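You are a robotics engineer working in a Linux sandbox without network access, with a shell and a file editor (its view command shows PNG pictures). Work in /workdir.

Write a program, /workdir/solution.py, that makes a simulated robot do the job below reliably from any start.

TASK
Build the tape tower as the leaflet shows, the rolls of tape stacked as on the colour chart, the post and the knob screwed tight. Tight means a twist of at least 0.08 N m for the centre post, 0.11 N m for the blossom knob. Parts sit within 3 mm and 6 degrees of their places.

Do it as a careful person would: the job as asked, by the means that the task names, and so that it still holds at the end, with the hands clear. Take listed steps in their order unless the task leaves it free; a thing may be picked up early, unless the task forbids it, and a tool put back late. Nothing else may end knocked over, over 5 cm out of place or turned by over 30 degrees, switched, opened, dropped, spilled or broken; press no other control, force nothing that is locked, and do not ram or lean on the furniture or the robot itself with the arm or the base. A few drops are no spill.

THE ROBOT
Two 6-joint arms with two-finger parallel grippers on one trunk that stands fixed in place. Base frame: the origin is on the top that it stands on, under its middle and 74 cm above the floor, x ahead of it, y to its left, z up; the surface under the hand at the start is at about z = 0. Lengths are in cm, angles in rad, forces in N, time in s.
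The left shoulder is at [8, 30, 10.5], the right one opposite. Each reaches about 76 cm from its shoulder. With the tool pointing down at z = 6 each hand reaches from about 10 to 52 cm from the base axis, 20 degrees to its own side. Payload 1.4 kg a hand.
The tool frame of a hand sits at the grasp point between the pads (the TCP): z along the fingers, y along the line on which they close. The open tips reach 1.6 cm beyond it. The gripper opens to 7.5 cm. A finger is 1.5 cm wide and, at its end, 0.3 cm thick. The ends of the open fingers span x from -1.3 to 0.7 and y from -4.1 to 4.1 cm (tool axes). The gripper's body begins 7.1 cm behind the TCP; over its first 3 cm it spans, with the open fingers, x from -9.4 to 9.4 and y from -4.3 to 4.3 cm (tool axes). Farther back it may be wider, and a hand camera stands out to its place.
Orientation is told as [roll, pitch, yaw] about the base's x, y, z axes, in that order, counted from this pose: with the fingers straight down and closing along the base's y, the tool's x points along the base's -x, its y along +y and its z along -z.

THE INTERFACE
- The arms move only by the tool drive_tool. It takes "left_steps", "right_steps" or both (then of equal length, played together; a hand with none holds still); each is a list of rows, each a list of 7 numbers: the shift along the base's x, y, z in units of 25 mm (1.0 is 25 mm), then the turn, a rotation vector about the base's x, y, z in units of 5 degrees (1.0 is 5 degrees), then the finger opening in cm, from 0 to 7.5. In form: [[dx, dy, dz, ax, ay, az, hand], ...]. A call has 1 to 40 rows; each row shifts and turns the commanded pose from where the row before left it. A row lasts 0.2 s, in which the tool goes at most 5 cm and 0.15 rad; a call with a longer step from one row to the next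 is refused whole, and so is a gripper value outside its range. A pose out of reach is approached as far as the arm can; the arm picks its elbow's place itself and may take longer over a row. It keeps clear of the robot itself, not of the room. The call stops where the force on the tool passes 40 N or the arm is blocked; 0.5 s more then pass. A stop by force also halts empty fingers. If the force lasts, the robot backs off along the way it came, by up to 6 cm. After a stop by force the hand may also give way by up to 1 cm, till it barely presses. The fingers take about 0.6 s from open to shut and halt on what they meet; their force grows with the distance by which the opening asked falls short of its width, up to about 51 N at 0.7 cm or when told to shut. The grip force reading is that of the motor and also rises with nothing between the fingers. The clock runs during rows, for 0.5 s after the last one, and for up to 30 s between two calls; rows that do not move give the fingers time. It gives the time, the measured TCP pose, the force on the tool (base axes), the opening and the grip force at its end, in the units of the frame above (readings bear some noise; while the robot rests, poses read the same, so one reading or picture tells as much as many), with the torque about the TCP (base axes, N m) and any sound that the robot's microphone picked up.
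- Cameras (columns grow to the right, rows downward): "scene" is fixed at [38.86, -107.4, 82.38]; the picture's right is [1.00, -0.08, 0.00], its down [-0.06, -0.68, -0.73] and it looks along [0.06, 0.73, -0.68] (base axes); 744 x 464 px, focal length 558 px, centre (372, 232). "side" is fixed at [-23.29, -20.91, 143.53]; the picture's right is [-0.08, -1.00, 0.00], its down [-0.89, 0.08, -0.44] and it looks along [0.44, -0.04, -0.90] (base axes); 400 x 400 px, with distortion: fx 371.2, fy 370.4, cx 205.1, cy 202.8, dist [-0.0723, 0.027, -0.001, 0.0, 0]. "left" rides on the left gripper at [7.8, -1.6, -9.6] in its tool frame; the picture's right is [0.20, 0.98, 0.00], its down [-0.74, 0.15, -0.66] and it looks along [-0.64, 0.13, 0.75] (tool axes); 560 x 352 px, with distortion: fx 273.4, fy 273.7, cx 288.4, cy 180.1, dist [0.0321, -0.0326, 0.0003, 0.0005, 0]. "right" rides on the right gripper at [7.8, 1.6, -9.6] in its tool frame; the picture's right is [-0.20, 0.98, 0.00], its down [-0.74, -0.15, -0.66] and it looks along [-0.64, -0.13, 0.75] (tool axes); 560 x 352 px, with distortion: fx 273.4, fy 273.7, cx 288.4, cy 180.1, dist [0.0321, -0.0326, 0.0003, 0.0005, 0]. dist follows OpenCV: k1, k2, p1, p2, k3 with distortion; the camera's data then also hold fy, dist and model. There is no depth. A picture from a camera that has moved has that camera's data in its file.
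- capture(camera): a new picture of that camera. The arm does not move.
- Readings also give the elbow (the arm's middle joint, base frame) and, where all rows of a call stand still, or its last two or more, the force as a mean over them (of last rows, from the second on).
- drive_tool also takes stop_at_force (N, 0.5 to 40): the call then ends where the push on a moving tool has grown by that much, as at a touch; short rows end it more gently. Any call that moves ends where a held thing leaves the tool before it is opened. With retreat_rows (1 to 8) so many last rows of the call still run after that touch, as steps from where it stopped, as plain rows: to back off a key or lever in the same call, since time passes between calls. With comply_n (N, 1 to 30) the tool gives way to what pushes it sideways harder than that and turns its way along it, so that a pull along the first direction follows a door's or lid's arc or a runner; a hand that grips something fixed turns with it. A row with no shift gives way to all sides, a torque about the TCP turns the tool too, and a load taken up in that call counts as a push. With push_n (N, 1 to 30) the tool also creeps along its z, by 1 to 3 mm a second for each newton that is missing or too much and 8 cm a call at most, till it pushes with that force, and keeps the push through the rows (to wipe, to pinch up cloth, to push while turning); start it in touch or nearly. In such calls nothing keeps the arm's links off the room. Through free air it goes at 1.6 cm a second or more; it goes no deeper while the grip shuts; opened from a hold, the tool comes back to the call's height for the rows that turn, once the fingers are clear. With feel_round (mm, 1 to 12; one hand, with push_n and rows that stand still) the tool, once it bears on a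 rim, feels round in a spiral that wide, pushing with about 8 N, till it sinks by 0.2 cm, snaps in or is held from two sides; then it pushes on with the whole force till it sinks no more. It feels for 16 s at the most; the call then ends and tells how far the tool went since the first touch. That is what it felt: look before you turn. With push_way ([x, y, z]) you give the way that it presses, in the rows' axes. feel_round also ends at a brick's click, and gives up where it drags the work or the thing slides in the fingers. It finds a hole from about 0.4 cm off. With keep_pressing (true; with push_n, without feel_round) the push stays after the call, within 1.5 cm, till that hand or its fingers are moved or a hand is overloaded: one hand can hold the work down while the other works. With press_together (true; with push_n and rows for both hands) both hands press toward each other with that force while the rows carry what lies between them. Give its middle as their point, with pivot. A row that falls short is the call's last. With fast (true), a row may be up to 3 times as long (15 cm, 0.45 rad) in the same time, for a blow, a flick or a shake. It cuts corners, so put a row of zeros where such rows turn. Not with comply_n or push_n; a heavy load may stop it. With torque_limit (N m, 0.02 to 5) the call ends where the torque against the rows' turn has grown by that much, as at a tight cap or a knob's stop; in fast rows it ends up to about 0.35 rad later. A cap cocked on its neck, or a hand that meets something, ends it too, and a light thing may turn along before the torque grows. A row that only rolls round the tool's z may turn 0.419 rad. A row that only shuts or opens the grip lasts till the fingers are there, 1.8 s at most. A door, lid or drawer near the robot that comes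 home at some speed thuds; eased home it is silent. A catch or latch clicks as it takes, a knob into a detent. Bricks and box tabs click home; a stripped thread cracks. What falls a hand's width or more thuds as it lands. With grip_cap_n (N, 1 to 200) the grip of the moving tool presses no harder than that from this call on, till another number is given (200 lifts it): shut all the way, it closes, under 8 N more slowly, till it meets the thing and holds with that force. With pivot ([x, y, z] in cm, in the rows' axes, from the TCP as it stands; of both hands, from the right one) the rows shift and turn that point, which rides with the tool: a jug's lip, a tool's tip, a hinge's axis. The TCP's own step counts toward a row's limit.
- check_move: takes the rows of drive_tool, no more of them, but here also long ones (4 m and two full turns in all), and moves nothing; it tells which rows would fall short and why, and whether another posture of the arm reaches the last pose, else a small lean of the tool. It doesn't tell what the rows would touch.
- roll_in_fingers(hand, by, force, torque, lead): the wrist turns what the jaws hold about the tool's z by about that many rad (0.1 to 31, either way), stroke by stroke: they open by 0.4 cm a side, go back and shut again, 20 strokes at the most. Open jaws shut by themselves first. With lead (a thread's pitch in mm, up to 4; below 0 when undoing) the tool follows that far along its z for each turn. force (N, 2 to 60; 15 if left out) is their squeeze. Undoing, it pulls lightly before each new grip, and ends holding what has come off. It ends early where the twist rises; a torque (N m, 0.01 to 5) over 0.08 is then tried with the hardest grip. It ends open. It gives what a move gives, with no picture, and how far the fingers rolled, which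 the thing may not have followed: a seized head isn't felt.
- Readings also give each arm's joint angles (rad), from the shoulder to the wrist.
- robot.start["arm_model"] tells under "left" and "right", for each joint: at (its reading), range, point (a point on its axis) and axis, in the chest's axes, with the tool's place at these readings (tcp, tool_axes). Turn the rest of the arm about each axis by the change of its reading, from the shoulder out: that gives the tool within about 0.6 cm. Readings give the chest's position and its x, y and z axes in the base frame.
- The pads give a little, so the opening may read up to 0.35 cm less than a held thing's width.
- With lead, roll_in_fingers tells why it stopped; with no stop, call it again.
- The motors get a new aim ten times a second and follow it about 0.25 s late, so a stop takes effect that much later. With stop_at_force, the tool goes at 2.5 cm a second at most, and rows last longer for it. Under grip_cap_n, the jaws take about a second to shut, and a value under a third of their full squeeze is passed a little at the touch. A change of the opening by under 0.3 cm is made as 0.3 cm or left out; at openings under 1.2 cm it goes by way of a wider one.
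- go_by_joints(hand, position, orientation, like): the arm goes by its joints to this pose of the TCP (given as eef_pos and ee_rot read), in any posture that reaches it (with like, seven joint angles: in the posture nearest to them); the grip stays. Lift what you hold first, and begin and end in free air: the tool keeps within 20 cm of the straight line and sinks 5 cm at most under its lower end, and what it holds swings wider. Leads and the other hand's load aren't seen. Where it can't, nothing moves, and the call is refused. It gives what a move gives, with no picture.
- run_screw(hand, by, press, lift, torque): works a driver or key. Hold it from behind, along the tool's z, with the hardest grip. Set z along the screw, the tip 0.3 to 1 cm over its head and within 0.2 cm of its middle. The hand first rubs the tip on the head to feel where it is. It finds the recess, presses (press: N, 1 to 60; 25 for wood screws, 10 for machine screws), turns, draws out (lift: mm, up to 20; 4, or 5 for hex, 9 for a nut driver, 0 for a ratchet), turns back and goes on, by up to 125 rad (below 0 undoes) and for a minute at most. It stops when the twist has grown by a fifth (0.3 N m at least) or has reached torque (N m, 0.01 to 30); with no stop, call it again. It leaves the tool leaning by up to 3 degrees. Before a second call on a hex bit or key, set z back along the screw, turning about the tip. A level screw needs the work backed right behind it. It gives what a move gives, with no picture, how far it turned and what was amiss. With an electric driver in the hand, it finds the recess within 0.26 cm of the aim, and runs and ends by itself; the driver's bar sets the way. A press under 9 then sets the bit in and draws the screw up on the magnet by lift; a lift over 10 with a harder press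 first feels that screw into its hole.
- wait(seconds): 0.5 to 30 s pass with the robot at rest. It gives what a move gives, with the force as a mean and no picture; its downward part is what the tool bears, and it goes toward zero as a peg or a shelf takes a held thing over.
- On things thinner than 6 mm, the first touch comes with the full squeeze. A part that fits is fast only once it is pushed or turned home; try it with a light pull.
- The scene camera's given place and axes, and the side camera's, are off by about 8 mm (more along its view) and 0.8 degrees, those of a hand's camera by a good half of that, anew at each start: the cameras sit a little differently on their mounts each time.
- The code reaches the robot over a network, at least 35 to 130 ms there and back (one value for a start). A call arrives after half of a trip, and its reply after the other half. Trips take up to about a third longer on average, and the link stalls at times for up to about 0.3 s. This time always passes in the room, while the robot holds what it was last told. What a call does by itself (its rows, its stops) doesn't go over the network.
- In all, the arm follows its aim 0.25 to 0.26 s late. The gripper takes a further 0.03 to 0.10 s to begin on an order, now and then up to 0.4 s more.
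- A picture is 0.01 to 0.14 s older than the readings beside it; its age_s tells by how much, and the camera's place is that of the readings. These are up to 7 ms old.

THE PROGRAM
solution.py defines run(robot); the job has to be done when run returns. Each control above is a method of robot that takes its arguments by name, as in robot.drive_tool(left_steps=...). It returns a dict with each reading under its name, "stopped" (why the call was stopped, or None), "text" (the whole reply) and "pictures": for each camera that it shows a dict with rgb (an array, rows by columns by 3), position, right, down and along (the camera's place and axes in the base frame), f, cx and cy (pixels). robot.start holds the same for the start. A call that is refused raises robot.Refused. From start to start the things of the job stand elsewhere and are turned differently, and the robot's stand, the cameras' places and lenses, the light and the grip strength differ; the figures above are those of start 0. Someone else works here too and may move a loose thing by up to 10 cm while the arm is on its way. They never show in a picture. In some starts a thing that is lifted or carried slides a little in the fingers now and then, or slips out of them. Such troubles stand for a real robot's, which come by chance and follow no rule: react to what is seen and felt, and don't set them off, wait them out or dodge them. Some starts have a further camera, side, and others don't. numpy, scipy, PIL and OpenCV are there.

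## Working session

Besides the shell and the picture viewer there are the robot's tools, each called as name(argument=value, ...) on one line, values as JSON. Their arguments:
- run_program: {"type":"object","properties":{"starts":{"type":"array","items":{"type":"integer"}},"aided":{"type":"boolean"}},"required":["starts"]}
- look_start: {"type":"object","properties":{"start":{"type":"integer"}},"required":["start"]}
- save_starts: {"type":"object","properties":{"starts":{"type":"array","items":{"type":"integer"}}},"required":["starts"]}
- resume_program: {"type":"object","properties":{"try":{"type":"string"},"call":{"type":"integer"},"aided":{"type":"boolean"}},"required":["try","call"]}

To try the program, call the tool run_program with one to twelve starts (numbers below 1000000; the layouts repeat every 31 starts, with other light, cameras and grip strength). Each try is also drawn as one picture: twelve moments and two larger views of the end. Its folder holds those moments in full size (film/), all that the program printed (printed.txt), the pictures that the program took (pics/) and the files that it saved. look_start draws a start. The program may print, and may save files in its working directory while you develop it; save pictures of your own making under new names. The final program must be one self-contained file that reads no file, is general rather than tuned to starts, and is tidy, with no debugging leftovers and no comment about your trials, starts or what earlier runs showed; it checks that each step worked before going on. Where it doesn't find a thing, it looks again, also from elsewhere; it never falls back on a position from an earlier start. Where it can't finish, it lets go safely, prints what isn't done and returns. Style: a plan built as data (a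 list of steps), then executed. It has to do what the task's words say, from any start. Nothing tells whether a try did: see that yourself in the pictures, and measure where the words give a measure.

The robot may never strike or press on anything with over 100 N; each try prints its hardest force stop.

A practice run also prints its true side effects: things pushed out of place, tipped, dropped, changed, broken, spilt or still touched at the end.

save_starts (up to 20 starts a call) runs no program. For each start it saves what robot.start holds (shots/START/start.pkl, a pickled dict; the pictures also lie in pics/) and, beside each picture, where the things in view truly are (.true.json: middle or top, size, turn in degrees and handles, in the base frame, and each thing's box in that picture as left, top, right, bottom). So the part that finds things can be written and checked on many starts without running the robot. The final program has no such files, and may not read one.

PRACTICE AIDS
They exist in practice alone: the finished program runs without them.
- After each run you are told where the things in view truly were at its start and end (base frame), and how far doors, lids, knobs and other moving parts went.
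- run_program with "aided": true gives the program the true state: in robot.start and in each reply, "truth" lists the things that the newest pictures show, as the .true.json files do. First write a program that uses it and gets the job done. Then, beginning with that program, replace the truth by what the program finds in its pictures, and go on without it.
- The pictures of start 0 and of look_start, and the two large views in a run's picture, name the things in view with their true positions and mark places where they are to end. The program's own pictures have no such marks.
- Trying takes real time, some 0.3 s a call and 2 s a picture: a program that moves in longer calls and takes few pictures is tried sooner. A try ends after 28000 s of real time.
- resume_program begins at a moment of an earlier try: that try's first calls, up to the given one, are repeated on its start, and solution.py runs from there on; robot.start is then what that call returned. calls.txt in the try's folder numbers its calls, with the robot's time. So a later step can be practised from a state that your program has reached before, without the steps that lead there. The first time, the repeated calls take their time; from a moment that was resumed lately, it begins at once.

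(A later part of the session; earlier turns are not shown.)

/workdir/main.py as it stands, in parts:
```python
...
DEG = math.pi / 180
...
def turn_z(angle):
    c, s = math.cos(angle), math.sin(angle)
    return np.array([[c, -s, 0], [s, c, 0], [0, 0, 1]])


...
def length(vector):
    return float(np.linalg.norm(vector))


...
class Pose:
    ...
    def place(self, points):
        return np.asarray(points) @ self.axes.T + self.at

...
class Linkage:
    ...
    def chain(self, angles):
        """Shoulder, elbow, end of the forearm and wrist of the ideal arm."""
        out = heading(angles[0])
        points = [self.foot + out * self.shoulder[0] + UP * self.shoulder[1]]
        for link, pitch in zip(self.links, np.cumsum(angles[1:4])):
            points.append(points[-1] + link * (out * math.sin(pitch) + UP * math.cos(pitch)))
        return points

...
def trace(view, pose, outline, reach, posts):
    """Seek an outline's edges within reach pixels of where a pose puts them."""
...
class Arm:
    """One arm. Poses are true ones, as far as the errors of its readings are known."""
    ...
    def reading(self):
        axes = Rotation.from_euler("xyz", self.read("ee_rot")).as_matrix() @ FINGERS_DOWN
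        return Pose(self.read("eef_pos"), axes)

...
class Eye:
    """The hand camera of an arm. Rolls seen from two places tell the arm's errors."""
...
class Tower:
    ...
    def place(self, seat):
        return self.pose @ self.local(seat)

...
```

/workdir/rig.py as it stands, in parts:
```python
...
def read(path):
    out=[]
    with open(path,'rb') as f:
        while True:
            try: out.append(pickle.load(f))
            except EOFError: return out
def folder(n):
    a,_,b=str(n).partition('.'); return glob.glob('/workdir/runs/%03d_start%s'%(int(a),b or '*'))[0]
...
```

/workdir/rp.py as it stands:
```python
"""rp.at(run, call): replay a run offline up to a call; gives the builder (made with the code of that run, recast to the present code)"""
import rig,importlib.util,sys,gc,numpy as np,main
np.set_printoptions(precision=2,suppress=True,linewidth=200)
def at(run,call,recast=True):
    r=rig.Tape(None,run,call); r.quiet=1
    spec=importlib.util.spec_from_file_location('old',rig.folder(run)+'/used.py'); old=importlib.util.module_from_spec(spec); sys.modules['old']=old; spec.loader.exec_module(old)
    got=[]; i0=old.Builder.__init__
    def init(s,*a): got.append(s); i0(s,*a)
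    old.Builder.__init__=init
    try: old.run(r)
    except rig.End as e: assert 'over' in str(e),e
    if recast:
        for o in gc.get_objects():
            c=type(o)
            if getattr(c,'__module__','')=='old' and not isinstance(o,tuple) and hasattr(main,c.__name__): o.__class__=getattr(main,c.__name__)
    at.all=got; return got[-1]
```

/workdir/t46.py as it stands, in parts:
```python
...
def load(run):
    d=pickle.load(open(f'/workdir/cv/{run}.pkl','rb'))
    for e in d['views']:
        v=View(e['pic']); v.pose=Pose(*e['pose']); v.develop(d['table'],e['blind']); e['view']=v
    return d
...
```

```bash
cd /workdir && export OMP_NUM_THREADS=1 OPENBLAS_NUM_THREADS=1; cat rig.py | head -70; ls runs | wc -l; grep -l "robot's body" runs/*/printed.txt runs/*/trace.txt 2>/dev/null
```

```text
"""dev harness: records calls, replays them for resume / offline debugging."""
import pickle, json, os, glob, time, sys
import numpy as np
class End(BaseException): pass
class Refused(Exception): pass
def read(path):
    out=[]
    with open(path,'rb') as f:
        while True:
            try: out.append(pickle.load(f))
            except EOFError: return out
def folder(n):
    a,_,b=str(n).partition('.'); return glob.glob('/workdir/runs/%03d_start%s'%(int(a),b or '*'))[0]
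def brief(k,side=None):
    o={}
    for a,b in k.items():
        if a.endswith('_steps'):
            r=np.array(b); o[a[0]]='n%d d%s r%s w%.1f'%(len(r),(r[:,:3].sum(0)*2.5).round(2).tolist(),(r[:,3:6].sum(0)*5).round(1).tolist(),r[-1,6])
        else: o[a]=np.round(b,2).tolist() if isinstance(b,(list,float)) else b
    return ' '.join(f'{a}={b}' for a,b in o.items())
class Tape:
    def __init__(s,robot=None,past=None,upto=None,record=True):
        s.robot=robot; s.n=0
        s.past=read(folder(past)+'/tape.pkl') if past is not None else [('start',{},dict(robot.start))]
        if upto is not None: s.past=s.past[:upto+1]
        s.start=s.past[0][2]; s.Refused=robot.Refused if robot else Refused
        s.out=open('tape.pkl','wb') if robot and record else None
        s.txt=open('trace.txt','w') if robot and record else None
        s.put(s.past[0]); s.last=s.start
    def put(s,e):
        if s.out: pickle.dump(e,s.out); s.out.flush()
    def note(s,*a):
        t=' '.join(str(x) for x in a)
        if s.txt: s.txt.write('   # '+t+'\n'); s.txt.flush()
        elif not getattr(s,'quiet',0): print('   #',s.n,t)
    @property
    def live(s): return s.n+1>=len(s.past)
    def __getattr__(s,name):
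        if name.startswith('_') or name in('quiet',): raise AttributeError(name)
        def call(**k):
            s.n+=1
            if s.n<len(s.past):
                e=s.past[s.n]
                if e[0]!=name: raise End(f'replay diverged at {s.n}: {e[0]} vs {name}')
                r=e[2]; k=e[1]
            elif s.robot is None: raise End('tape over')
            else:
                try: r=dict(getattr(s.robot,name)(**k))
                except s.Refused as x: r=str(x)
            s.put((name,k,r))
            if s.txt:
                line=f'{s.n} {name} {brief(k)}'
                if isinstance(r,str): line+=' REFUSED '+r
                elif 'time' in r:
                    h=k.get('hand') or ('left' if 'left_steps' in k else 'right' if 'right_steps' in k else getattr(s,'_h','right')); s._h=h
                    line+=f" -> t{r['time']} {r[h+'_eef_pos']} F{r[h+'_force']} T{r[h+'_torque']} w{r[h+'_width']}/{r[h+'_finger_force']}"
                    extra=[l for l in r['text'].split('\n') if not l.startswith(('left_','right_','time:','chest','left joints','right joints','head pan'))]
                    if r['stopped']: line+=' STOP '+str(r['stopped'])[:200]
                    extra=[l for l in extra if not r['stopped'] or str(r['stopped'])[:40] not in l]
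                    if extra: line+=' | '+' | '.join(extra)[:400]
                s.txt.write(line+'\n'); s.txt.flush()
            if isinstance(r,str): raise s.Refused(r)
            if 'time' in r: s.last=r
            return r
        return call
def wrap(robot):
    open('used.py','w').write(open('/workdir/main.py').read())
    if robot.start.get('time',1)>0 :
        n,c=json.load(open('/workdir/resume.json')); return Tape(robot,n,c)
    return Tape(robot)
128
runs/048_start102/printed.txt
runs/048_start71/printed.txt
runs/015_start13/trace.txt
runs/016_start13/trace.txt
runs/017_start13/trace.txt
runs/018_start13/trace.txt
runs/019_start13/trace.txt
runs/036_start36/trace.txt
runs/037_start34/trace.txt
runs/048_start102/trace.txt
runs/048_start71/trace.txt
```

```bash
cd /workdir && export OMP_NUM_THREADS=1 OPENBLAS_NUM_THREADS=1; grep -h "robot's body" runs/01[5-9]*/trace.txt runs/03[67]*/trace.txt | cut -c1-330; cat > t64.py <<'E'
import rig,glob,re,pickle,sys; from main import *
np.set_printoptions(precision=1,suppress=True,linewidth=200)
class R: pass
rows=[]
for f in sorted(glob.glob('runs/0[2-4]*_start*')):
    try: lines=open(f+'/trace.txt').read().split('\n')
    except: continue
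    near=[int(l.split()[0]) for l in lines if ' drive_tool ' in l and '-> t' in l and (lambda p: math.hypot(p[0]-6,abs(p[1])-30)<23 and p[2]<14)(eval(re.search(r'-> t\S+ (\[.*?\])',l).group(1)))]
    if not near: continue
    t=rig.read(f+'/tape.pkl'); r=R(); r.start=t[0][2]
    if 'arm_model' not in r.start: continue
    eyes={s:Eye(Arm(r,s)) for s in('left','right')}
    for n in near:
        name,k,rep=t[n]; s='left' if 'left_steps' in k else 'right'; e=eyes[s]; e.arm.reply=rep
        a=e.arm.angles; L=e.arm.linkage; sh,el,_,_=L.chain(a); cam=e.arm.reading.place(e.given.at)
        loc=turn_z(-a[0])@(cam-sh); u=(el-sh)/length(el-sh); along=(cam-sh)@u; d=length(cam-sh-max(along,0)*u)
        rows.append((f[5:],n,s,*loc,along,d,rep[s+'_force'][2],bool(rep['stopped']),a[1]/DEG,a[5]/DEG,*(turn_z(-a[0])@(e.arm.reading.at-sh))))
pickle.dump(rows,open('/tmp/self.pkl','wb'))
for r in sorted(rows,key=lambda r:r[7])[:60]: print(r[0],r[1],r[2],'cam',np.array(r[3:6]),'along %.1f d %.1f Fz %.0f'%r[6:9],r[9],'lift %.0f roll %.0f'%r[10:12],np.array(r[12:]))
E
timeout 570 python3 t64.py
```

```text
295 drive_tool r=n7 d[1.01, 0.08, -4.89] r[0.0, -0.0, 0.2] w6.0 -> t434.2 [24.84, -30.23, 4.66] F[-0.4, -0.8, 1.1] T[0.03, -0.01, -0.01] w5.99/0.1 | right hand out of reach, approached as far as the arm can: row 3 (row 3: the arm would meet the robot's body; short by 0.4 cm and 0.0 rad)
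295 drive_tool r=n7 d[1.01, 0.08, -4.89] r[0.0, -0.0, 0.2] w6.0 -> t434.2 [24.84, -30.23, 4.66] F[-0.4, -0.8, 1.1] T[0.03, -0.01, -0.01] w5.99/0.1 | right hand out of reach, approached as far as the arm can: row 3 (row 3: the arm would meet the robot's body; short by 0.4 cm and 0.0 rad)
295 drive_tool r=n7 d[1.01, 0.08, -4.89] r[0.0, -0.0, 0.2] w6.0 -> t434.2 [24.84, -30.23, 4.66] F[-0.4, -0.8, 1.1] T[0.03, -0.01, -0.01] w5.99/0.1 | right hand out of reach, approached as far as the arm can: row 3 (row 3: the arm would meet the robot's body; short by 0.4 cm and 0.0 rad)
295 drive_tool r=n7 d[1.01, 0.08, -4.89] r[0.0, -0.0, 0.2] w6.0 -> t434.2 [24.84, -30.23, 4.66] F[-0.4, -0.8, 1.1] T[0.03, -0.01, -0.01] w5.99/0.1 | right hand out of reach, approached as far as the arm can: row 3 (row 3: the arm would meet the robot's body; short by 0.4 cm and 0.0 rad)
295 drive_tool r=n7 d[1.01, 0.08, -4.89] r[0.0, -0.0, 0.2] w6.0 -> t434.2 [24.84, -30.23, 4.66] F[-0.4, -0.8, 1.1] T[0.03, -0.01, -0.01] w5.99/0.1 | right hand out of reach, approached as far as the arm can: row 3 (row 3: the arm would meet the robot's body; short by 0.4 cm and 0.0 rad)
618 drive_tool l=n1 d[-0.05, 0.01, -0.3] r[0.1, 0.2, -0.2] w0.0 -> t686.7 [23.69, 29.83, 6.23] F[-0.4, 0.4, 0.7] T[0.03, 0.03, -0.03] w4.0/14.5 | left hand out of reach, approached as far as the arm can: row 1 (row 1: the arm would meet the robot's body; short by 0.3 cm and 0.0 rad)
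620 drive_tool l=n1 d[0.0, 0.0, -0.3] r[0.0, 0.0, 0.0] w0.0 -> t688.2 [23.69, 29.83, 6.22] F[0.0, 0.2, 1.7] T[0.03, 0.04, 0.0] w4.0/14.3 | left hand out of reach, approached as far as the arm can: row 1 (row 1: the arm would meet the robot's body; short by 0.4 cm and 0.0 rad)
621 drive_tool l=n1 d[0.0, 0.0, -0.3] r[0.0, 0.0, 0.0] w0.0 -> t689.0 [23.69, 29.83, 6.22] F[0.2, 1.1, 0.6] T[-0.01, -0.01, -0.04] w4.0/14.5 | left hand out of reach, approached as far as the arm can: row 1 (row 1: the arm would meet the robot's body; short by 0.3 cm and 0.0 rad)
627 drive_tool l=n1 d[-0.03, -0.0, -0.3] r[-0.1, -0.1, -0.2] w0.0 -> t696.9 [23.67, 29.84, 6.19] F[1.0, 0.5, 1.0] T[-0.04, 0.04, 0.03] w4.0/14.1 | left hand out of reach, approached as far as the arm can: row 1 (row 1: the arm would meet the robot's body; short by 0.3 cm and 0.0 rad)
628 drive_tool l=n1 d[0.0, 0.0, -0.3] r[0.0, 0.0, 0.0] w0.0 -> t697.7 [23.67, 29.84, 6.19] F[1.1, 1.5, 0.9] T[-0.05, 0.06, 0.05] w4.0/14.7 | left hand out of reach, approached as far as the arm can: row 1 (row 1: the arm would meet the robot's body; short by 0.3 cm and 0.0 rad)
635 drive_tool l=n1 d[0.0, 0.0, -0.3] r[0.0, 0.0, 0.0] w0.0 -> t706.2 [23.66, 29.86, 6.12] F[0.6, 0.1, 0.1] T[0.0, 0.01, 0.0] w4.0/14.3 | left hand out of reach, approached as far as the arm can: row 1 (row 1: the arm would meet the robot's body; short by 0.3 cm and 0.0 rad)
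660 drive_tool l=n1 d[-0.04, 0.01, -0.3] r[-0.1, 0.4, 0.1] w0.0 -> t726.8 [23.72, 29.86, 5.85] F[0.1, 0.8, 0.1] T[0.03, 0.04, -0.02] w4.0/14.2 | left hand out of reach, approached as far as the arm can: row 1 (row 1: the arm would meet the robot's body; short by 0.3 cm and 0.0 rad)
662 drive_tool l=n1 d[0.0, 0.0, -0.3] r[0.0, 0.0, 0.0] w0.0 -> t728.3 [23.71, 29.86, 5.85] F[0.6, 0.3, 1.1] T[0.05, 0.0, 0.0] w4.0/14.5 | left hand out of reach, approached as far as the arm can: row 1 (row 1: the arm would meet the robot's body; short by 0.3 cm and 0.0 rad)
668 drive_tool l=n1 d[-0.05, 0.04, -0.3] r[-0.0, 0.0, -0.2] w0.0 -> t736.0 [23.77, 29.84, 5.88] F[1.0, 0.4, 0.3] T[-0.04, 0.04, 0.03] w4.0/14.4 | left hand out of reach, approached as far as the arm can: row 1 (row 1: the arm would meet the robot's body; short by 0.3 cm and 0.0 rad)
669 drive_tool l=n1 d[-0.09, 0.03, -0.3] r[-0.0, 0.0, -0.2] w0.0 -> t736.8 [23.77, 29.84, 5.88] F[0.7, 0.5, 0.4] T[-0.01, 0.03, -0.04] w4.0/15.0 | left hand out of reach, approached as far as the arm can: row 1 (row 1: the arm would meet the robot's body; short by 0.4 cm and 0.0 rad)
670 drive_tool l=n1 d[0.0, 0.0, -0.3] r[0.0, 0.0, 0.0] w0.0 -> t737.5 [23.76, 29.84, 5.88] F[1.5, 0.3, 0.4] T[-0.02, 0.02, -0.08] w4.0/13.7 | left hand out of reach, approached as far as the arm can: row 1 (row 1: the arm would meet the robot's body; short by 0.3 cm and 0.0 rad)
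677 drive_tool l=n1 d[-0.0, 0.0, -0.3] r[-0.0, 0.4, -0.3] w0.0 -> t746.0 [23.69, 29.87, 6.17] F[0.0, 0.3, 1.4] T[-0.04, 0.01, 0.01] w4.0/14.8 | left hand out of reach, approached as far as the arm can: row 1 (row 1: the arm would meet the robot's body; short by 0.3 cm and 0.0 rad)
679 drive_tool l=n1 d[0.0, 0.0, -0.3] r[0.0, 0.0, 0.0] w0.0 -> t747.5 [23.68, 29.87, 6.17] F[0.9, 1.0, 2.0] T[-0.06, 0.05, -0.03] w4.0/14.6 | left hand out of reach, approached as far as the arm can: row 1 (row 1: the arm would meet the robot's body; short by 0.3 cm and 0.0 rad)
706 drive_tool l=n1 d[-0.05, 0.0, -0.3] r[0.0, -0.5, -0.3] w0.0 -> t769.7 [23.71, 29.9, 5.75] F[0.0, -0.1, 0.7] T[0.0, 0.06, 0.0] w4.0/14.4 | left hand out of reach, approached as far as the arm can: row 1 (row 1: the arm would meet the robot's body; short by 0.3 cm and 0.017 rad)
707 drive_tool l=n1 d[-0.04, 0.01, -0.3] r[0.0, -0.5, -0.3] w0.0 -> t770.5 [23.71, 29.9, 5.75] F[0.0, -0.5, 0.3] T[0.01, 0.05, 0.01] w4.0/14.3 | left hand out of reach, approached as far as the arm can: row 1 (row 1: the arm would meet the robot's body; short by 0.3 cm and 0.017 rad)
714 drive_tool l=n1 d[0.0, 0.0, -0.3] r[0.0, 0.0, 0.0] w0.0 -> t779.0 [23.68, 29.89, 6.0] F[1.4, 0.6, 0.4] T[-0.02, 0.05, 0.0] w4.0/14.6 | left hand out of reach, approached as far as the arm can: row 1 (row 1: the arm would meet the robot's body; short by 0.3 cm and 0.0 rad)
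715 drive_tool l=n1 d[0.0, 0.0, -0.3] r[0.0, 0.0, 0.0] w0.0 -> t779.7 [23.68, 29.89, 6.0] F[1.0, 1.0, 0.1] T[-0.05, 0.0, -0.03] w4.0/14.5 | left hand out of reach, approached as far as the arm can: row 1 (row 1: the arm would meet the robot's body; short by 0.3 cm and 0.0 rad)
721 drive_tool l=n1 d[-0.01, -0.03, -0.3] r[-0.1, -0.0, -0.3] w0.0 -> t787.5 [23.68, 29.94, 5.85] F[0.8, 0.2, 0.4] T[0.02, 0.01, 0.0] w4.0/15.1 | left hand out of reach, approached as far as the arm can: row 1 (row 1: the arm would meet the robot's body; short by 0.4 cm and 0.0 rad)
722 drive_tool l=n1 d[0.0, 0.0, -0.3] r[0.0, 0.0, 0.0] w0.0 -> t788.2 [23.68, 29.94, 5.85] F[0.8, -0.6, 0.3] T[0.02, 0.03, 0.0] w4.0/14.7 | left hand out of reach, approached as far as the arm can: row 1 (row 1: the arm would meet the robot's body; short by 0.3 cm and 0.0 rad)
749 drive_tool l=n1 d[-0.01, -0.01, -0.3] r[0.0, 0.1, -0.1] w0.0 -> t810.7 [23.7, 29.95, 5.92] F[0.3, 0.2, 0.7] T[0.01, 0.06, 0.01] w4.0/15.0 | left hand out of reach, approached as far as the arm can: row 1 (row 1: the arm would meet the robot's body; short by 0.3 cm and 0.0 rad)
751 drive_tool l=n1 d[0.0, 0.0, -0.3] r[0.0, 0.0, 0.0] w0.0 -> t812.2 [23.7, 29.95, 5.92] F[0.8, -0.3, 0.3] T[-0.04, 0.04, 0.0] w4.0/14.0 | left hand out of reach, approached as far as the arm can: row 1 (row 1: the arm would meet the robot's body; short by 0.4 cm and 0.0 rad)
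766 drive_tool l=n1 d[0.01, 0.03, -0.3] r[-0.1, 0.2, 0.0] w0.0 -> t830.0 [23.68, 29.91, 6.0] F[1.0, 0.2, 0.6] T[0.0, 0.06, -0.01] w4.0/14.6 | left hand out of reach, approached as far as the arm can: row 1 (row 1: the arm would meet the robot's body; short by 0.4 cm and 0.0 rad)
768 drive_tool l=n1 d[0.0, 0.0, -0.3] r[0.0, 0.0, 0.0] w0.0 -> t831.5 [23.68, 29.91, 6.0] F[-0.1, 1.0, 0.2] T[-0.03, 0.06, -0.05] w4.0/14.5 | left hand out of reach, approached as far as the arm can: row 1 (row 1: the arm would meet the robot's body; short by 0.3 cm and 0.0 rad)
418 drive_tool l=n3 d[0.1, 0.01, -4.8] r[0.0, -0.0, 0.0] w6.6 -> t510.0 [1.23, 18.0, 5.35] F[0.2, 0.0, -0.1] T[0.02, -0.02, 0.01] w6.6/0.0 | left hand out of reach, approached as far as the arm can: row 3 (row 3: the arm would meet the robot's body; short by 0.5 cm and 0.0 rad)
420 drive_tool l=n2 d[0.07, 0.01, -2.03] r[0.0, -0.0, 0.0] w6.6 -> t511.1 [1.23, 18.01, 5.35] F[0.0, -0.4, 1.1] T[0.0, -0.03, 0.01] w6.6/0.0 | left hand out of reach, approached as far as the arm can: row 1 (row 1: the arm would meet the robot's body; short by 1.0 cm and 0.0 rad)
421 drive_tool l=n3 d[0.06, -0.07, -2.77] r[0.4, 0.2, 0.0] w6.6 -> t512.1 [1.24, 18.0, 3.83] F[-1.4, -1.0, 0.1] T[0.02, 0.0, 0.0] w6.6/0.0 | left hand out of reach, approached as far as the arm can: row 2 (row 2: the arm would meet the robot's body; short by 0.4 cm and 0.0 rad)
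422 drive_tool l=n2 d[0.05, -0.06, -1.25] r[0.1, 0.0, 0.0] w6.6 -> t512.9 [1.26, 18.0, 3.83] F[-0.7, -0.4, 0.1] T[-0.01, -0.02, 0.01] w6.6/0.1 | left hand out of reach, approached as far as the arm can: row 1 (row 1: the arm would meet the robot's body; short by 0.6 cm and 0.0 rad)
423 drive_tool l=n2 d[0.03, -0.06, -1.25] r[0.1, 0.1, 0.0] w6.6 -> t513.9 [1.19, 17.9, 2.91] F[-0.1, -0.6, 1.5] T[0.01, -0.04, 0.03] w6.6/0.1 | left hand out of reach, approached as far as the arm can: row 2 (row 2: the arm would meet the robot's body; short by 0.3 cm and 0.0 rad)
424 drive_tool l=n1 d[0.1, 0.04, -0.33] r[0.3, -0.1, 0.0] w6.6 -> t514.7 [1.19, 17.91, 2.91] F[-0.5, -0.5, 0.6] T[-0.01, 0.0, -0.01] w6.6/0.1 | left hand out of reach, approached as far as the arm can: row 1 (row 1: the arm would meet the robot's body; short by 0.4 cm and 0.0 rad)
036_start36 243 left cam [ 0.7 -5.7  5.3] along 4.4 d 6.4 Fz -0 False lift -26 roll -19 [ 6.6 -1.7 -5. ]
036_start36 244 left cam [ 0.7 -5.8  5.3] along 4.4 d 6.5 Fz -0 False lift -26 roll -19 [ 6.6 -1.8 -5. ]
036_start36 242 left cam [ 0.7 -5.7  5.6] along 4.7 d 6.5 Fz 1 False lift -27 roll -19 [ 6.7 -1.7 -4.5]
036_start36 403 left cam [2.8 5.9 1.2] along -0.3 d 6.6 Fz 1 False lift -28 roll 39 [10.7  1.5 -7.5]
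036_start55 287 left cam [ 2.9 -5.9  0.1] along -1.5 d 6.6 Fz 1 False lift -33 roll -24 [10.9 -0.4 -7.8]
036_start55 288 left cam [ 2.9 -6.  -0.1] along -1.6 d 6.6 Fz 1 False lift -33 roll -25 [10.8 -0.3 -7.9]
036_start55 286 left cam [ 2.9 -6.   0.5] along -1.2 d 6.7 Fz 1 False lift -33 roll -25 [10.9 -0.4 -7.3]
041_start59 636 right cam [4.1 5.1 1.5] along 0.1 d 6.7 Fz -1 False lift -19 roll 17 [11.   1.1 -8. ]
041_start59 635 right cam [4.1 5.1 1.5] along 0.1 d 6.7 Fz 1 False lift -19 roll 17 [11.1  1.1 -8. ]
036_start36 805 left cam [ 2.4 -6.2  1.1] along -0.1 d 6.7 Fz 1 False lift -27 roll -23 [ 9.6 -1.4 -8. ]
036_start36 404 left cam [3.  5.9 0.8] along -0.6 d 6.7 Fz -0 False lift -26 roll 40 [10.7  1.5 -7.9]
036_start36 804 left cam [ 2.3 -6.1  1.5] along 0.3 d 6.7 Fz 2 False lift -28 roll -23 [ 9.5 -1.3 -7.5]
036_start36 405 left cam [3.  6.  0.8] along -0.6 d 6.7 Fz -0 False lift -26 roll 40 [10.8  1.5 -7.9]
036_start36 806 left cam [ 2.4 -6.2  1. ] along -0.2 d 6.7 Fz 1 False lift -27 roll -23 [ 9.6 -1.4 -8. ]
036_start36 662 left cam [ 5.9 -1.7  2.9] along 0.4 d 6.8 Fz 1 False lift -23 roll -1 [15.7  0.1 -4.7]
036_start36 663 left cam [ 5.9 -1.7  2.9] along 0.4 d 6.8 Fz 0 False lift -23 roll -1 [15.7  0.1 -4.7]
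036_start36 794 left cam [ 6.  -1.7  2.8] along 0.4 d 6.8 Fz 1 False lift -21 roll -0 [15.6  0.1 -5. ]
036_start36 659 left cam [ 5.9 -1.7  2.9] along 0.4 d 6.8 Fz 0 False lift -23 roll -1 [15.7  0.1 -4.7]
036_start36 660 left cam [ 5.9 -1.7  2.9] along 0.4 d 6.8 Fz 0 False lift -23 roll -1 [15.7  0.1 -4.7]
036_start36 661 left cam [ 5.9 -1.7  2.9] along 0.4 d 6.8 Fz -0 False lift -23 roll -1 [15.7  0.1 -4.7]
036_start36 719 left cam [ 5.9 -1.7  2.9] along 0.4 d 6.8 Fz 1 False lift -23 roll -1 [15.7  0.2 -4.7]
036_start36 720 left cam [ 5.9 -1.7  2.9] along 0.4 d 6.8 Fz -0 False lift -23 roll -1 [15.7  0.2 -4.7]
036_start36 721 left cam [ 5.9 -1.7  2.9] along 0.4 d 6.8 Fz 0 False lift -23 roll -1 [15.7  0.2 -4.7]
036_start36 722 left cam [ 5.9 -1.7  2.9] along 0.4 d 6.8 Fz 0 False lift -23 roll -1 [15.7  0.2 -4.7]
036_start36 723 left cam [ 5.9 -1.7  2.9] along 0.4 d 6.8 Fz -0 False lift -23 roll -1 [15.7  0.2 -4.7]
036_start36 633 left cam [ 5.8 -1.7  3.1] along 0.6 d 6.8 Fz 1 False lift -23 roll -1 [15.6  0.2 -4.4]
036_start36 634 left cam [ 5.8 -1.7  3.1] along 0.6 d 6.8 Fz -0 False lift -23 roll -1 [15.6  0.2 -4.4]
036_start36 635 left cam [ 5.8 -1.7  3.1] along 0.6 d 6.8 Fz 0 False lift -23 roll -1 [15.6  0.2 -4.4]
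037_start75 718 right cam [4.  5.5 0.2] along -1.5 d 6.8 Fz 1 False lift -26 roll 22 [11.9  0.2 -8. ]
037_start75 717 right cam [4.  5.5 0.4] along -1.4 d 6.8 Fz 0 False lift -26 roll 22 [12.   0.2 -7.8]
036_start36 632 left cam [ 5.8 -1.7  3.1] along 0.6 d 6.8 Fz 1 False lift -23 roll -1 [15.7  0.2 -4.4]
036_start36 703 left cam [ 5.9 -1.7  3.2] along 0.6 d 6.8 Fz 1 False lift -23 roll -1 [15.7  0.2 -4.4]
036_start36 765 left cam [ 5.9 -1.6  3.1] along 0.6 d 6.8 Fz 0 False lift -23 roll -0 [15.7  0.2 -4.5]
036_start36 766 left cam [ 5.9 -1.6  3.1] along 0.6 d 6.8 Fz 1 False lift -23 roll -0 [15.7  0.2 -4.5]
036_start36 767 left cam [ 5.9 -1.6  3.1] along 0.6 d 6.8 Fz 1 False lift -23 roll -0 [15.7  0.2 -4.5]
036_start36 768 left cam [ 5.9 -1.6  3.1] along 0.6 d 6.8 Fz 0 False lift -23 roll -0 [15.7  0.2 -4.5]
036_start36 748 left cam [ 5.9 -1.6  3. ] along 0.6 d 6.8 Fz 0 False lift -22 roll -0 [15.7  0.1 -4.6]
036_start36 749 left cam [ 5.9 -1.6  3. ] along 0.6 d 6.8 Fz 1 False lift -22 roll -0 [15.7  0.1 -4.6]
036_start36 750 left cam [ 5.9 -1.6  3. ] along 0.6 d 6.8 Fz 1 False lift -22 roll -0 [15.7  0.1 -4.6]
036_start36 751 left cam [ 5.9 -1.6  3. ] along 0.6 d 6.8 Fz 0 False lift -22 roll -0 [15.7  0.1 -4.6]
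036_start36 752 left cam [ 5.9 -1.6  3. ] along 0.6 d 6.8 Fz 1 False lift -22 roll -0 [15.7  0.1 -4.6]
036_start36 619 left cam [ 5.8 -1.7  3.2] along 0.6 d 6.9 Fz 0 False lift -23 roll -1 [15.7  0.1 -4.3]
036_start36 620 left cam [ 5.8 -1.7  3.2] along 0.6 d 6.9 Fz 2 False lift -23 roll -1 [15.7  0.1 -4.3]
036_start36 621 left cam [ 5.8 -1.7  3.2] along 0.6 d 6.9 Fz 1 False lift -23 roll -1 [15.7  0.1 -4.3]
036_start36 764 left cam [ 5.9 -1.6  3.1] along 0.6 d 6.9 Fz 1 False lift -23 roll -0 [15.7  0.2 -4.5]
036_start36 617 left cam [ 5.8 -1.7  3.2] along 0.6 d 6.9 Fz 0 False lift -23 roll -1 [15.7  0.1 -4.3]
036_start36 618 left cam [ 5.8 -1.7  3.2] along 0.6 d 6.9 Fz 1 False lift -23 roll -1 [15.7  0.1 -4.3]
036_start36 713 left cam [ 5.9 -1.7  3.1] along 0.6 d 6.9 Fz 1 False lift -23 roll -1 [15.7  0.1 -4.5]
036_start36 714 left cam [ 5.9 -1.7  3.1] along 0.6 d 6.9 Fz 0 False lift -23 roll -1 [15.7  0.1 -4.5]
036_start36 712 left cam [ 5.9 -1.7  3.1] along 0.6 d 6.9 Fz 1 False lift -23 roll -1 [15.7  0.2 -4.5]
036_start36 715 left cam [ 5.9 -1.7  3.1] along 0.6 d 6.9 Fz 0 False lift -23 roll -1 [15.7  0.2 -4.5]
036_start36 631 left cam [ 5.9 -1.7  3.2] along 0.6 d 6.9 Fz 1 False lift -23 roll -1 [15.7  0.2 -4.3]
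036_start36 793 left cam [ 6.1 -1.7  2.8] along 0.4 d 6.9 Fz 0 False lift -21 roll -0 [15.7  0.2 -5. ]
036_start36 759 left cam [ 6.  -1.7  2.9] along 0.5 d 6.9 Fz 1 False lift -22 roll -0 [15.7  0.1 -4.8]
036_start36 760 left cam [ 6.  -1.7  2.9] along 0.5 d 6.9 Fz 0 False lift -22 roll -0 [15.7  0.1 -4.8]
036_start36 625 left cam [ 5.9 -1.7  3.2] along 0.7 d 6.9 Fz 0 False lift -23 roll -1 [15.7  0.2 -4.3]
036_start36 626 left cam [ 5.9 -1.7  3.2] along 0.7 d 6.9 Fz 1 False lift -23 roll -1 [15.7  0.2 -4.3]
036_start36 627 left cam [ 5.9 -1.7  3.2] along 0.7 d 6.9 Fz 1 False lift -23 roll -1 [15.7  0.2 -4.3]
036_start36 628 left cam [ 5.9 -1.7  3.2] along 0.7 d 6.9 Fz 1 False lift -23 roll -1 [15.7  0.2 -4.3]
037_start75 719 right cam [4.  5.6 0.2] along -1.6 d 6.9 Fz 1 False lift -27 roll 22 [11.9  0.3 -8. ]
```

```bash
cd /workdir && export OMP_NUM_THREADS=1 OPENBLAS_NUM_THREADS=1; cat > t65.py <<'E'
import pickle,numpy as np,cv2
np.set_printoptions(precision=1,suppress=True,linewidth=200)
rows=pickle.load(open('/tmp/self.pkl','rb'))
for r in rows:
    if (r[8]>7 or r[9]) and r[7]<13 or r[0].startswith('048') and r[7]<9.5 and r[0].endswith('71'): print(r[0],r[1],r[2],'cam',np.array(r[3:6]),'along %.1f d %.1f Fz %.0f'%r[6:9],r[9],'lift %.0f roll %.0f'%r[10:12],np.array(r[12:]))
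E
python3 t65.py | head -40; python3 - <<'E'
import pickle,numpy as np
s=pickle.load(open('/workdir/shots/71/start.pkl','rb')); m=s['arm_model']['left']
np.set_printoptions(precision=2,suppress=True); print(np.array(m['point']),np.array(m['axis']),s['chest position'])
E
```

```text
029_start16 367 right cam [8.9 1.3 4.3] along 1.6 d 9.9 Fz 8 False lift -17 roll -3 [18.9  0.3 -3.2]
029_start16 368 right cam [8.9 1.3 4.3] along 1.6 d 9.9 Fz 10 False lift -17 roll -3 [18.9  0.3 -3.2]
029_start26 319 left cam [10.4 -4.1  5.7] along 4.2 d 11.8 Fz 11 False lift -8 roll -13 [18.4 -0.7 -3.3]
029_start26 320 left cam [10.4 -4.1  5.7] along 4.3 d 11.8 Fz 10 False lift -8 roll -13 [18.4 -0.7 -3.3]
030_start21 264 left cam [ 8.6 -2.3  3.6] along 0.4 d 9.6 Fz 7 False lift -21 roll -4 [18.8 -0.1 -3.2]
030_start21 265 left cam [ 8.6 -2.3  3.6] along 0.4 d 9.6 Fz 10 False lift -20 roll -4 [18.8 -0.1 -3.2]
030_start21 266 left cam [ 8.5 -2.2  3.6] along 0.3 d 9.5 Fz 14 False lift -21 roll -3 [18.8 -0.2 -3.3]
030_start21 267 left cam [ 8.5 -2.2  3.5] along 0.3 d 9.5 Fz 16 False lift -20 roll -3 [18.8 -0.2 -3.4]
030_start21 268 left cam [ 8.5 -2.2  3.8] along 0.6 d 9.6 Fz 10 False lift -20 roll -3 [18.7 -0.2 -3.1]
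030_start21 269 left cam [ 8.5 -2.3  3.9] along 0.7 d 9.6 Fz 10 False lift -20 roll -3 [18.7 -0.4 -3.1]
030_start26 315 left cam [ 9.7 -4.2  5.3] along 3.4 d 11.3 Fz 7 False lift -11 roll -13 [17.9 -0.6 -3.5]
030_start26 316 left cam [ 9.8 -4.2  5.2] along 3.3 d 11.3 Fz 7 False lift -11 roll -13 [17.9 -0.5 -3.5]
030_start26 317 left cam [ 9.7 -4.1  5.2] along 3.3 d 11.3 Fz 12 False lift -11 roll -13 [17.9 -0.6 -3.5]
030_start26 634 left cam [ 9.7 -4.2  3.8] along 2.1 d 11.1 Fz 7 False lift -10 roll -14 [17.8 -0.5 -5. ]
030_start26 635 left cam [ 9.6 -4.2  3.7] along 1.9 d 11.0 Fz 8 False lift -10 roll -14 [17.8 -0.5 -5. ]
030_start26 636 left cam [ 9.7 -4.2  3.7] along 1.9 d 11.0 Fz 12 False lift -10 roll -14 [17.9 -0.5 -5. ]
030_start26 637 left cam [ 9.8 -4.2  3.7] along 2.0 d 11.1 Fz 12 False lift -10 roll -14 [18.  -0.4 -5.1]
030_start5 64 left cam [11.7 -1.6  5.3] along 3.7 d 12.4 Fz 9 False lift -7 roll 0 [20.9 -0.1 -3. ]
030_start5 65 left cam [11.6 -1.5  5.2] along 3.6 d 12.3 Fz 12 False lift -8 roll 0 [20.9  0.  -3. ]
036_start36 289 left cam [ 6.9 -1.6  4.8] along 2.5 d 8.2 Fz 7 False lift -18 roll 0 [16.1  0.  -3.5]
036_start36 290 left cam [ 6.9 -1.6  4.8] along 2.5 d 8.2 Fz 10 False lift -18 roll 0 [16.2  0.  -3.5]
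036_start36 291 left cam [ 6.9 -1.6  4.7] along 2.4 d 8.2 Fz 14 False lift -18 roll 0 [16.2  0.  -3.5]
036_start48 61 left cam [11.1 -1.8  4.9] along 2.7 d 12.0 Fz 7 False lift -11 roll -1 [20.9 -0.3 -2.7]
036_start48 62 left cam [11.1 -1.8  4.9] along 2.7 d 11.9 Fz 9 False lift -11 roll -1 [20.9 -0.3 -2.7]
036_start48 63 left cam [11.  -1.8  4.8] along 2.6 d 11.9 Fz 12 False lift -11 roll -1 [20.9 -0.3 -2.7]
036_start48 281 left cam [ 6.1 -4.3  2.9] along -0.7 d 8.0 Fz 8 False lift -32 roll -16 [16.2  0.2 -3.1]
036_start48 282 left cam [ 6.1 -4.3  2.9] along -0.8 d 8.0 Fz 10 False lift -32 roll -16 [16.1  0.2 -3.1]
036_start48 283 left cam [ 6.  -4.3  2.8] along -0.9 d 7.9 Fz 14 False lift -33 roll -16 [16.1  0.2 -3.1]
037_start79 309 left cam [ 8.1 -6.5  3.1] along -1.5 d 10.8 Fz 9 False lift -31 roll -32 [16.2  0.7 -3. ]
037_start79 310 left cam [ 8.  -6.5  3. ] along -1.5 d 10.7 Fz 11 False lift -31 roll -32 [16.2  0.8 -3. ]
037_start79 311 left cam [ 8.  -6.5  3. ] along -1.6 d 10.7 Fz 15 False lift -31 roll -32 [16.2  0.8 -3. ]
037_start79 597 left cam [ 7.6 -6.5  1.2] along -3.1 d 10.0 Fz 11 False lift -33 roll -33 [15.9  0.8 -4.6]
037_start79 598 left cam [ 7.6 -6.5  1.2] along -3.1 d 10.0 Fz 14 False lift -33 roll -33 [15.8  0.8 -4.6]
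037_start79 599 left cam [ 7.5 -6.5  1.1] along -3.2 d 10.0 Fz 17 False lift -33 roll -33 [15.8  0.8 -4.7]
037_start79 727 left cam [11.1  2.4  8.6] along 5.9 d 12.9 Fz 8 False lift -13 roll 21 [20.8  0.3  1.1]
037_start79 728 left cam [11.1  2.4  8.5] along 5.9 d 12.9 Fz 10 False lift -13 roll 21 [20.8  0.3  1.1]
039_start47 307 right cam [8.5 1.1 4.3] along 1.5 d 9.5 Fz 9 False lift -18 roll -3 [18.6  0.5 -3.2]
039_start47 308 right cam [8.6 1.3 4.3] along 1.5 d 9.5 Fz 10 False lift -18 roll -3 [18.6  0.4 -3.2]
039_start47 309 right cam [8.5 1.2 4.2] along 1.4 d 9.5 Fz 12 False lift -18 roll -3 [18.6  0.4 -3.2]
039_start47 310 right cam [8.5 1.2 4.2] along 1.4 d 9.5 Fz 7 False lift -18 roll -3 [18.6  0.4 -3.2]
[[ 6.   30.   -4.09]
 [ 8.   29.98  0.  ]
 [ 8.   29.98  0.  ]
 [19.44 29.91 23.8 ]
 [44.66 29.74 23.84]
 [48.48 29.72 16.37]
 [44.46 29.72 12.91]] [[ 0.    0.   -1.  ]
 [ 0.01  1.    0.  ]
 [ 0.    0.    0.  ]
 [ 0.01  1.    0.  ]
 [ 0.01  1.    0.  ]
 [ 1.   -0.01 -0.02]
 [ 0.02  0.01  1.  ]] [-0.0, -0.01, 10.5]
```

```bash
cd /workdir && python3 - <<'E'
import cv2,numpy as np
a=cv2.imread('runs/048_start71/film/07_583s.png'); print(a.shape); cv2.imwrite('v/a.png',a)
E
```

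```text
(400, 640, 3)
```

```bash
cd /workdir && export OMP_NUM_THREADS=1 OPENBLAS_NUM_THREADS=1; python3 t65.py | grep ^048
```

```text
048_start102 534 left cam [ 5.1 -6.3  4.1] along 0.9 d 9.0 Fz 22 False lift -31 roll -29 [13.   0.2 -3.1]
048_start102 536 left cam [ 4.6 -6.2  4.4] along 1.3 d 8.7 Fz 6 True lift -32 roll -29 [12.2  0.4 -2.9]
048_start102 537 left cam [ 4.7 -6.3  4.5] along 1.3 d 9.0 Fz 8 False lift -32 roll -29 [12.4  0.1 -2.9]
048_start102 546 left cam [6.6 8.2 4.7] along 0.9 d 11.5 Fz 26 False lift -29 roll 55 [13.5  1.4 -3.1]
048_start102 548 left cam [5.7 7.9 4.9] along 1.5 d 10.8 Fz 4 True lift -29 roll 55 [12.4  0.9 -3. ]
048_start102 549 left cam [6.2 8.  4.9] along 1.4 d 11.1 Fz 7 False lift -29 roll 55 [12.9  1.1 -3. ]
048_start71 536 left cam [ 5.  -6.3  4.3] along 0.9 d 9.1 Fz 19 False lift -33 roll -28 [13.1 -0.  -2.9]
048_start71 538 left cam [ 5.3 -6.2  3.9] along 0.4 d 9.0 Fz 0 True lift -32 roll -28 [13.5  0.1 -3.2]
048_start71 539 left cam [ 5.4 -6.2  3.9] along 0.5 d 9.1 Fz 0 False lift -32 roll -28 [13.5  0.1 -3.2]
048_start71 548 left cam [5.5 8.3 5.1] along 1.4 d 11.1 Fz 25 False lift -32 roll 55 [12.8  2.  -2.8]
048_start71 550 left cam [5.4 8.3 5.5] along 1.8 d 11.2 Fz 6 True lift -32 roll 54 [12.6  2.1 -2.6]
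048_start71 551 left cam [5.7 8.4 5.6] along 1.7 d 11.5 Fz 7 False lift -32 roll 55 [13.1  2.3 -2.4]
048_start71 560 left cam [6.9 4.9 4.6] along 3.3 d 9.0 Fz 2 False lift -10 roll 28 [14.   3.6 -5.6]
048_start71 562 left cam [6.7 5.  2.6] along 1.5 d 8.6 Fz 0 False lift -9 roll 28 [13.8  3.6 -7.6]
048_start71 563 left cam [6.7 5.1 2.7] along 1.7 d 8.7 Fz 0 False lift -9 roll 28 [13.7  3.9 -7.6]
048_start71 564 left cam [6.7 5.2 2.7] along 1.7 d 8.7 Fz 1 False lift -9 roll 28 [13.6  4.  -7.6]
```

View /workdir/v/a.png

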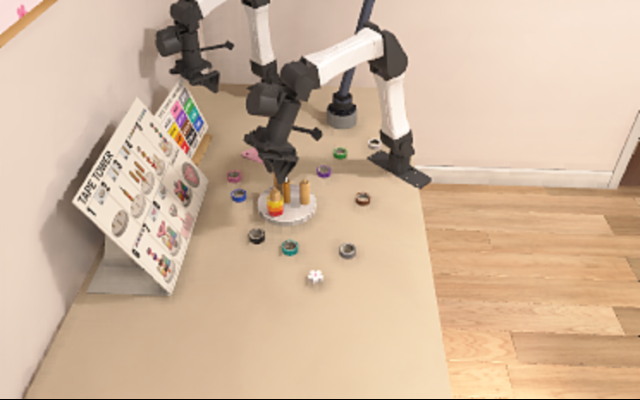

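```bash
cd /workdir && export OMP_NUM_THREADS=1 OPENBLAS_NUM_THREADS=1; sed -i 's|\*(turn_z(-a\[0\])@(e.arm.reading.at-sh))))|*(turn_z(-a[0])@(e.arm.reading.at-sh)),a/DEG,L.limits/DEG))|; /^for r in sorted/d' t64.py; timeout 570 python3 t64.py; python3 - <<'E'
import pickle,numpy as np
np.set_printoptions(precision=1,suppress=True,linewidth=200)
rows=pickle.load(open('/tmp/self.pkl','rb'))
print(rows[0][-1].T)
seen={}
for r in sorted(rows,key=lambda r:-r[-2][2]):
    seen[r[0]]=seen.get(r[0],0)+1
    if seen[r[0]]<=(8 if r[0]=='048_start71' else 2) and len(seen)<14: print(r[0],r[1],r[-2],'Fz %.0f'%r[8],r[9])
E
```

```text
[[-148.   -88.   -11.7  -74.3  -88.  -118. ]
 [ 173.   118.   161.3  101.7   88.   118. ]]
037_start33 575 [ 84.7 -38.6 138.6  58.5  12.3  32.2] Fz 0 False
037_start33 574 [ 84.5 -38.4 138.5  58.6  12.3  32.4] Fz 1 False
041_start61 592 [ 65.4 -34.3 136.6  67.1  11.   42.1] Fz 1 False
041_start61 591 [ 66.  -34.4 136.6  67.4  11.5  42.9] Fz 1 False
037_start35 608 [-46.8 -31.9 136.   68.3  -7.8 -39.2] Fz 1 False
037_start35 607 [-47.  -31.9 136.   68.3  -8.1 -39.3] Fz 1 False
039_start45 562 [-16.4 -31.  135.8  70.7   6.4  39.4] Fz 0 False
030_start3 482 [-25.  -30.8 135.7  68.3  -7.6 -39.4] Fz 0 False
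036_start55 288 [-63.6 -32.7 135.6  66.6  -5.3 -25. ] Fz 1 False
039_start45 563 [-16.6 -30.5 135.6  70.6   6.2  39.2] Fz -1 False
037_start34 498 [-25.4 -30.3 135.5  68.2  -7.6 -39.1] Fz -0 False
048_start111 633 [-23.  -30.9 135.4  66.1  -6.  -37.5] Fz -0 False
037_start34 497 [-26.1 -30.8 135.4  68.4  -8.  -39.4] Fz 0 False
036_start55 287 [-63.2 -32.7 135.4  66.7  -4.9 -24.5] Fz 1 False
030_start3 481 [-24.9 -30.4 135.4  68.6  -7.8 -39.4] Fz 1 False
028_start15 278 [  7.6 -28.5 135.3  70.3   0.5  37.5] Fz 0 False
048_start111 632 [-22.6 -31.1 135.3  66.2  -5.9 -37.2] Fz 1 False
029_start15 388 [  8.6 -28.3 135.2  70.2   1.1  38.6] Fz -0 False
028_start15 277 [  8.  -28.8 135.2  70.5   0.6  38. ] Fz 1 False
030_start15 537 [-44.4 -28.1 135.1  56.6   9.1  32.8] Fz -0 False
030_start15 290 [  8.2 -28.6 134.9  70.7   0.8  37.9] Fz 0 False
029_start15 387 [  8.4 -28.  134.9  70.4   0.7  38.4] Fz 1 False
039_start46 333 [  9.3 -28.6 134.8  70.9   1.5  39.4] Fz 0 False
039_start46 332 [  9.  -28.5 134.6  71.2   1.3  39.2] Fz 0 False
040_start50 549 [-29.4 -27.2 134.   68.1   4.5  34.8] Fz 1 False
040_start50 548 [-29.8 -27.8 134.   68.3   4.4  34.6] Fz 2 False
```

```bash
cd /workdir && python3 - <<'E'
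import pickle,numpy as np
np.set_printoptions(precision=1,suppress=True,linewidth=200)
rows=pickle.load(open('/tmp/self.pkl','rb'))
for r in rows:
    if r[0]=='048_start71' and 533<=r[1]<=565: print(r[0],r[1],r[-2],'Fz %.0f'%r[8],r[9])
print()
seen={}
for r in sorted(rows,key=lambda r:-abs(r[-2][0])):
    if r[14]<-2:
      seen[r[0]]=seen.get(r[0],0)+1
      if seen[r[0]]<=1 and len(seen)<22: print(r[0],r[1],r[2],r[-2],np.array(r[12:15]),'Fz %.0f'%r[8],r[9])
E
export OMP_NUM_THREADS=1; cat > t62.py <<'E'
import rp,rig; from main import *
t=rig.read(rig.folder('48.71')+'/tape.pkl')
for n in (536,538,548,550): print(t[n][2]['text'][:900],'\n')
E
python3 t62.py | grep -v right_
```

```text
048_start71 533 [-112.2  -33.2  117.8   80.8   -6.   -30.2] Fz -1 False
048_start71 536 [-110.4  -32.5  124.3   74.3   -7.   -28.4] Fz 19 False
048_start71 538 [-110.3  -31.9  124.8   72.7   -7.5  -28. ] Fz 0 True
048_start71 539 [-110.3  -31.8  124.7   72.7   -7.4  -28.1] Fz 0 False
048_start71 540 [-112.   -32.9  116.8   83.5   -7.7  -30.1] Fz -2 False
048_start71 545 [-113.9  -32.5  117.3   85.3    6.1   57. ] Fz 1 False
048_start71 548 [-116.2  -32.3  124.1   78.3    5.3   54.7] Fz 25 False
048_start71 550 [-116.2  -31.8  123.3   79.3    4.9   54.3] Fz 6 True
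048_start71 551 [-116.1  -31.6  123.    78.7    4.6   54.8] Fz 7 False
048_start71 552 [-114.5  -31.9  116.    86.5    4.9   56.4] Fz -1 False
048_start71 557 [-128.3  -11.3  108.1   86.6   -5.1   27.1] Fz 2 False
048_start71 560 [-127.5  -10.3  118.9   74.6   -5.2   27.9] Fz 2 False
048_start71 562 [-127.2   -8.8  122.7   69.5   -5.2   28.2] Fz 0 False
048_start71 563 [-126.9   -8.5  122.6   69.7   -6.5   28.4] Fz 0 False
048_start71 564 [-126.9   -8.6  122.8   69.6   -6.7   28.5] Fz 1 False
048_start71 565 [-127.8   -9.4  115.7   77.9   -6.3   27.6] Fz -1 False

030_start3 411 left [-141.3   -4.7  118.6   83.4  -11.8   32.9] [10.5  5.7 -5. ] Fz 1 False
037_start34 420 left [-128.5  -25.6  127.1   78.5   -1.6   47.9] [10.4  3.7 -5.2] Fz 1 False
048_start102 563 left [-128.3   -9.5  115.4   77.8   -7.2   28. ] [14.5  4.1 -4.2] Fz -1 False
048_start71 565 left [-127.8   -9.4  115.7   77.9   -6.3   27.6] [14.3  3.8 -4.4] Fz -1 False
039_start46 670 right [118.9 -27.2 124.7  65.9   8.3  34.3] [16.4  0.1 -4. ] Fz -1 False
029_start15 698 right [116.4 -26.3 127.9  59.2   3.5  17.5] [17.   0.3 -5.5] Fz 2 False
030_start15 596 right [116.3 -26.2 128.8  57.9   3.6  18.2] [17.1  0.3 -5.9] Fz 1 False
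036_start36 403 left [-114.2  -27.7  132.7   70.3    4.2   38.8] [10.7  1.5 -7.5] Fz 1 False
041_start54 510 left [-101.1  -24.   126.    71.3   -3.3  -27.8] [12.9 -1.1 -5.5] Fz 2 False
036_start48 205 left [101.  -16.9 117.9  65.6  -0.5  -1.2] [18.4  0.  -3.9] Fz 3 False
040_start54 515 left [-100.8  -23.6  125.6   71.5   -3.1  -27. ] [12.9 -1.1 -5.4] Fz 2 False
037_start79 252 left [100.5 -17.2 118.   65.2  -0.9  -1.9] [18.5  0.1 -3.9] Fz 1 False
041_start43 276 right [ 96.5 -20.6 123.6  61.3  -3.1 -11.7] [17.7 -0.  -5.3] Fz 1 False
037_start32 402 right [ 92.4 -23.6 125.1  68.6   4.2  30. ] [14.5  1.  -5.3] Fz 1 False
030_start6 412 left [-92.2 -15.6 119.8  63.4 -12.9 -46.4] [19.6  0.6 -5.2] Fz 0 False
037_start35 499 left [-90.7 -24.8 133.9  49.4  13.2  34.3] [18.2 -1.4 -8.1] Fz 2 False
041_start58 529 left [-90.7 -14.5 118.9  70.8  -7.  -56.7] [17.4 -1.6 -5.2] Fz 2 False
036_start58 524 left [-89.7 -15.7 117.5  74.   -6.9 -55.6] [16.8 -1.6 -4.2] Fz -2 False
041_start59 247 right [ 88.7 -26.8 124.1  72.9   5.1  21.8] [13.2  0.1 -4.1] Fz 2 False
037_start33 576 right [ 87.8 -41.7 131.5  70.1  12.8  35.4] [12.6 -1.2 -4.1] Fz -1 False
036_start55 583 left [-86.5  25.2  86.2  32.4   9.3  14.9] [45.5 -1.6 -7.2] Fz -0 False
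time: 590.5
left_eef_pos: [0.72, 15.87, 7.59]
left_ee_rot: [-0.01, -0.272, -1.415]
left_force: [-1.2, 0.1, 18.8]
left_torque: [0.42, -0.68, 0.1]
left_width: 6.58
left_finger_force: 0.0
left_joint angles: [1.927, -0.569, 0.0, 2.41, 1.056, 1.693, 0.494]
left_elbow: [10.21, 41.41, 32.8]
left joints allow a turn about the tool's z of: [0.349, -1.396]
chest position: [-0.0, -0.01, 10.5]
chest axes: [[1.0, 0.0, 0.0], [0.0, 1.0, 0.0], [0.0, 0.0, 1.0]] 

time: 591.8
left_eef_pos: [0.74, 15.42, 7.29]
left_ee_rot: [-0.005, -0.283, -1.419]
left_force: [-0.7, -0.9, 0.3]
left_torque: [0.03, -0.03, -0.05]
left_width: 6.58
left_finger_force: 0.1
left_joint angles: [1.925, -0.557, 0.0, 2.417, 1.03, 1.703, 0.49]
left_elbow: [10.09, 41.21, 32.91]
left joints allow a turn about the tool's z of: [0.349, -1.396]
chest position: [-0.0, -0.01, 10.5]
chest axes: [[1.0, 0.0, 0.0], [0.0, 1.0, 0.0], [0.0, 0.0, 1.0]]
stops so far: 1, the hardest at 43 N
stopped in row 4 (left hand): the force on the tool passed its limit at 43 N (the readings are from after the stop) (hand on the rob 

time: 607.9
left_eef_pos: [1.3, 15.86, 7.65]
left_ee_rot: [0.089, -0.175, -2.999]
left_force: [-0.1, -3.6, 25.3]
left_torque: [1.52, -0.14, -0.02]
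left_width: 6.58
left_finger_force: 0.1
left_joint angles: [2.03, -0.564, 0.0, 2.407, 1.126, 1.478, -0.953]
left_elbow: [11.41, 40.9, 32.79]
left joints allow a turn about the tool's z of: [0.873, -0.524]
chest position: [-0.0, -0.01, 10.5]
chest axes: [[1.0, 0.0, 0.0], [0.0, 1.0, 0.0], [0.0, 0.0, 1.0]]
stops so far: 1, the hardest at 43 N 

time: 609.1
left_eef_pos: [1.45, 15.92, 7.91]
left_ee_rot: [0.082, -0.162, -2.991]
left_force: [0.2, -0.9, 5.9]
left_torque: [0.2, 0.0, -0.04]
left_width: 6.61
left_finger_force: 0.1
left_joint angles: [2.028, -0.555, 0.0, 2.393, 1.145, 1.485, -0.949]
left_elbow: [11.31, 40.71, 32.89]
left joints allow a turn about the tool's z of: [0.873, -0.524]
chest position: [-0.0, -0.01, 10.5]
chest axes: [[1.0, 0.0, 0.0], [0.0, 1.0, 0.0], [0.0, 0.0, 1.0]]
stops so far: 2, the hardest at 48 N
stopped in row 3 (left hand): the force on the tool passed its limit at 48 N (the readings are from after the stop) (hand on the robot' 
```

```bash
cd /workdir && echo '["48.71",536]' > resume.json; cat > hook.py <<'E'
import main
from main import *
def hook(b,plan,r):
    for c in ('scene','side'):
        try: r.capture(camera=c)
        except r.Refused: pass
    return []
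E
```

```text
(no output)
```

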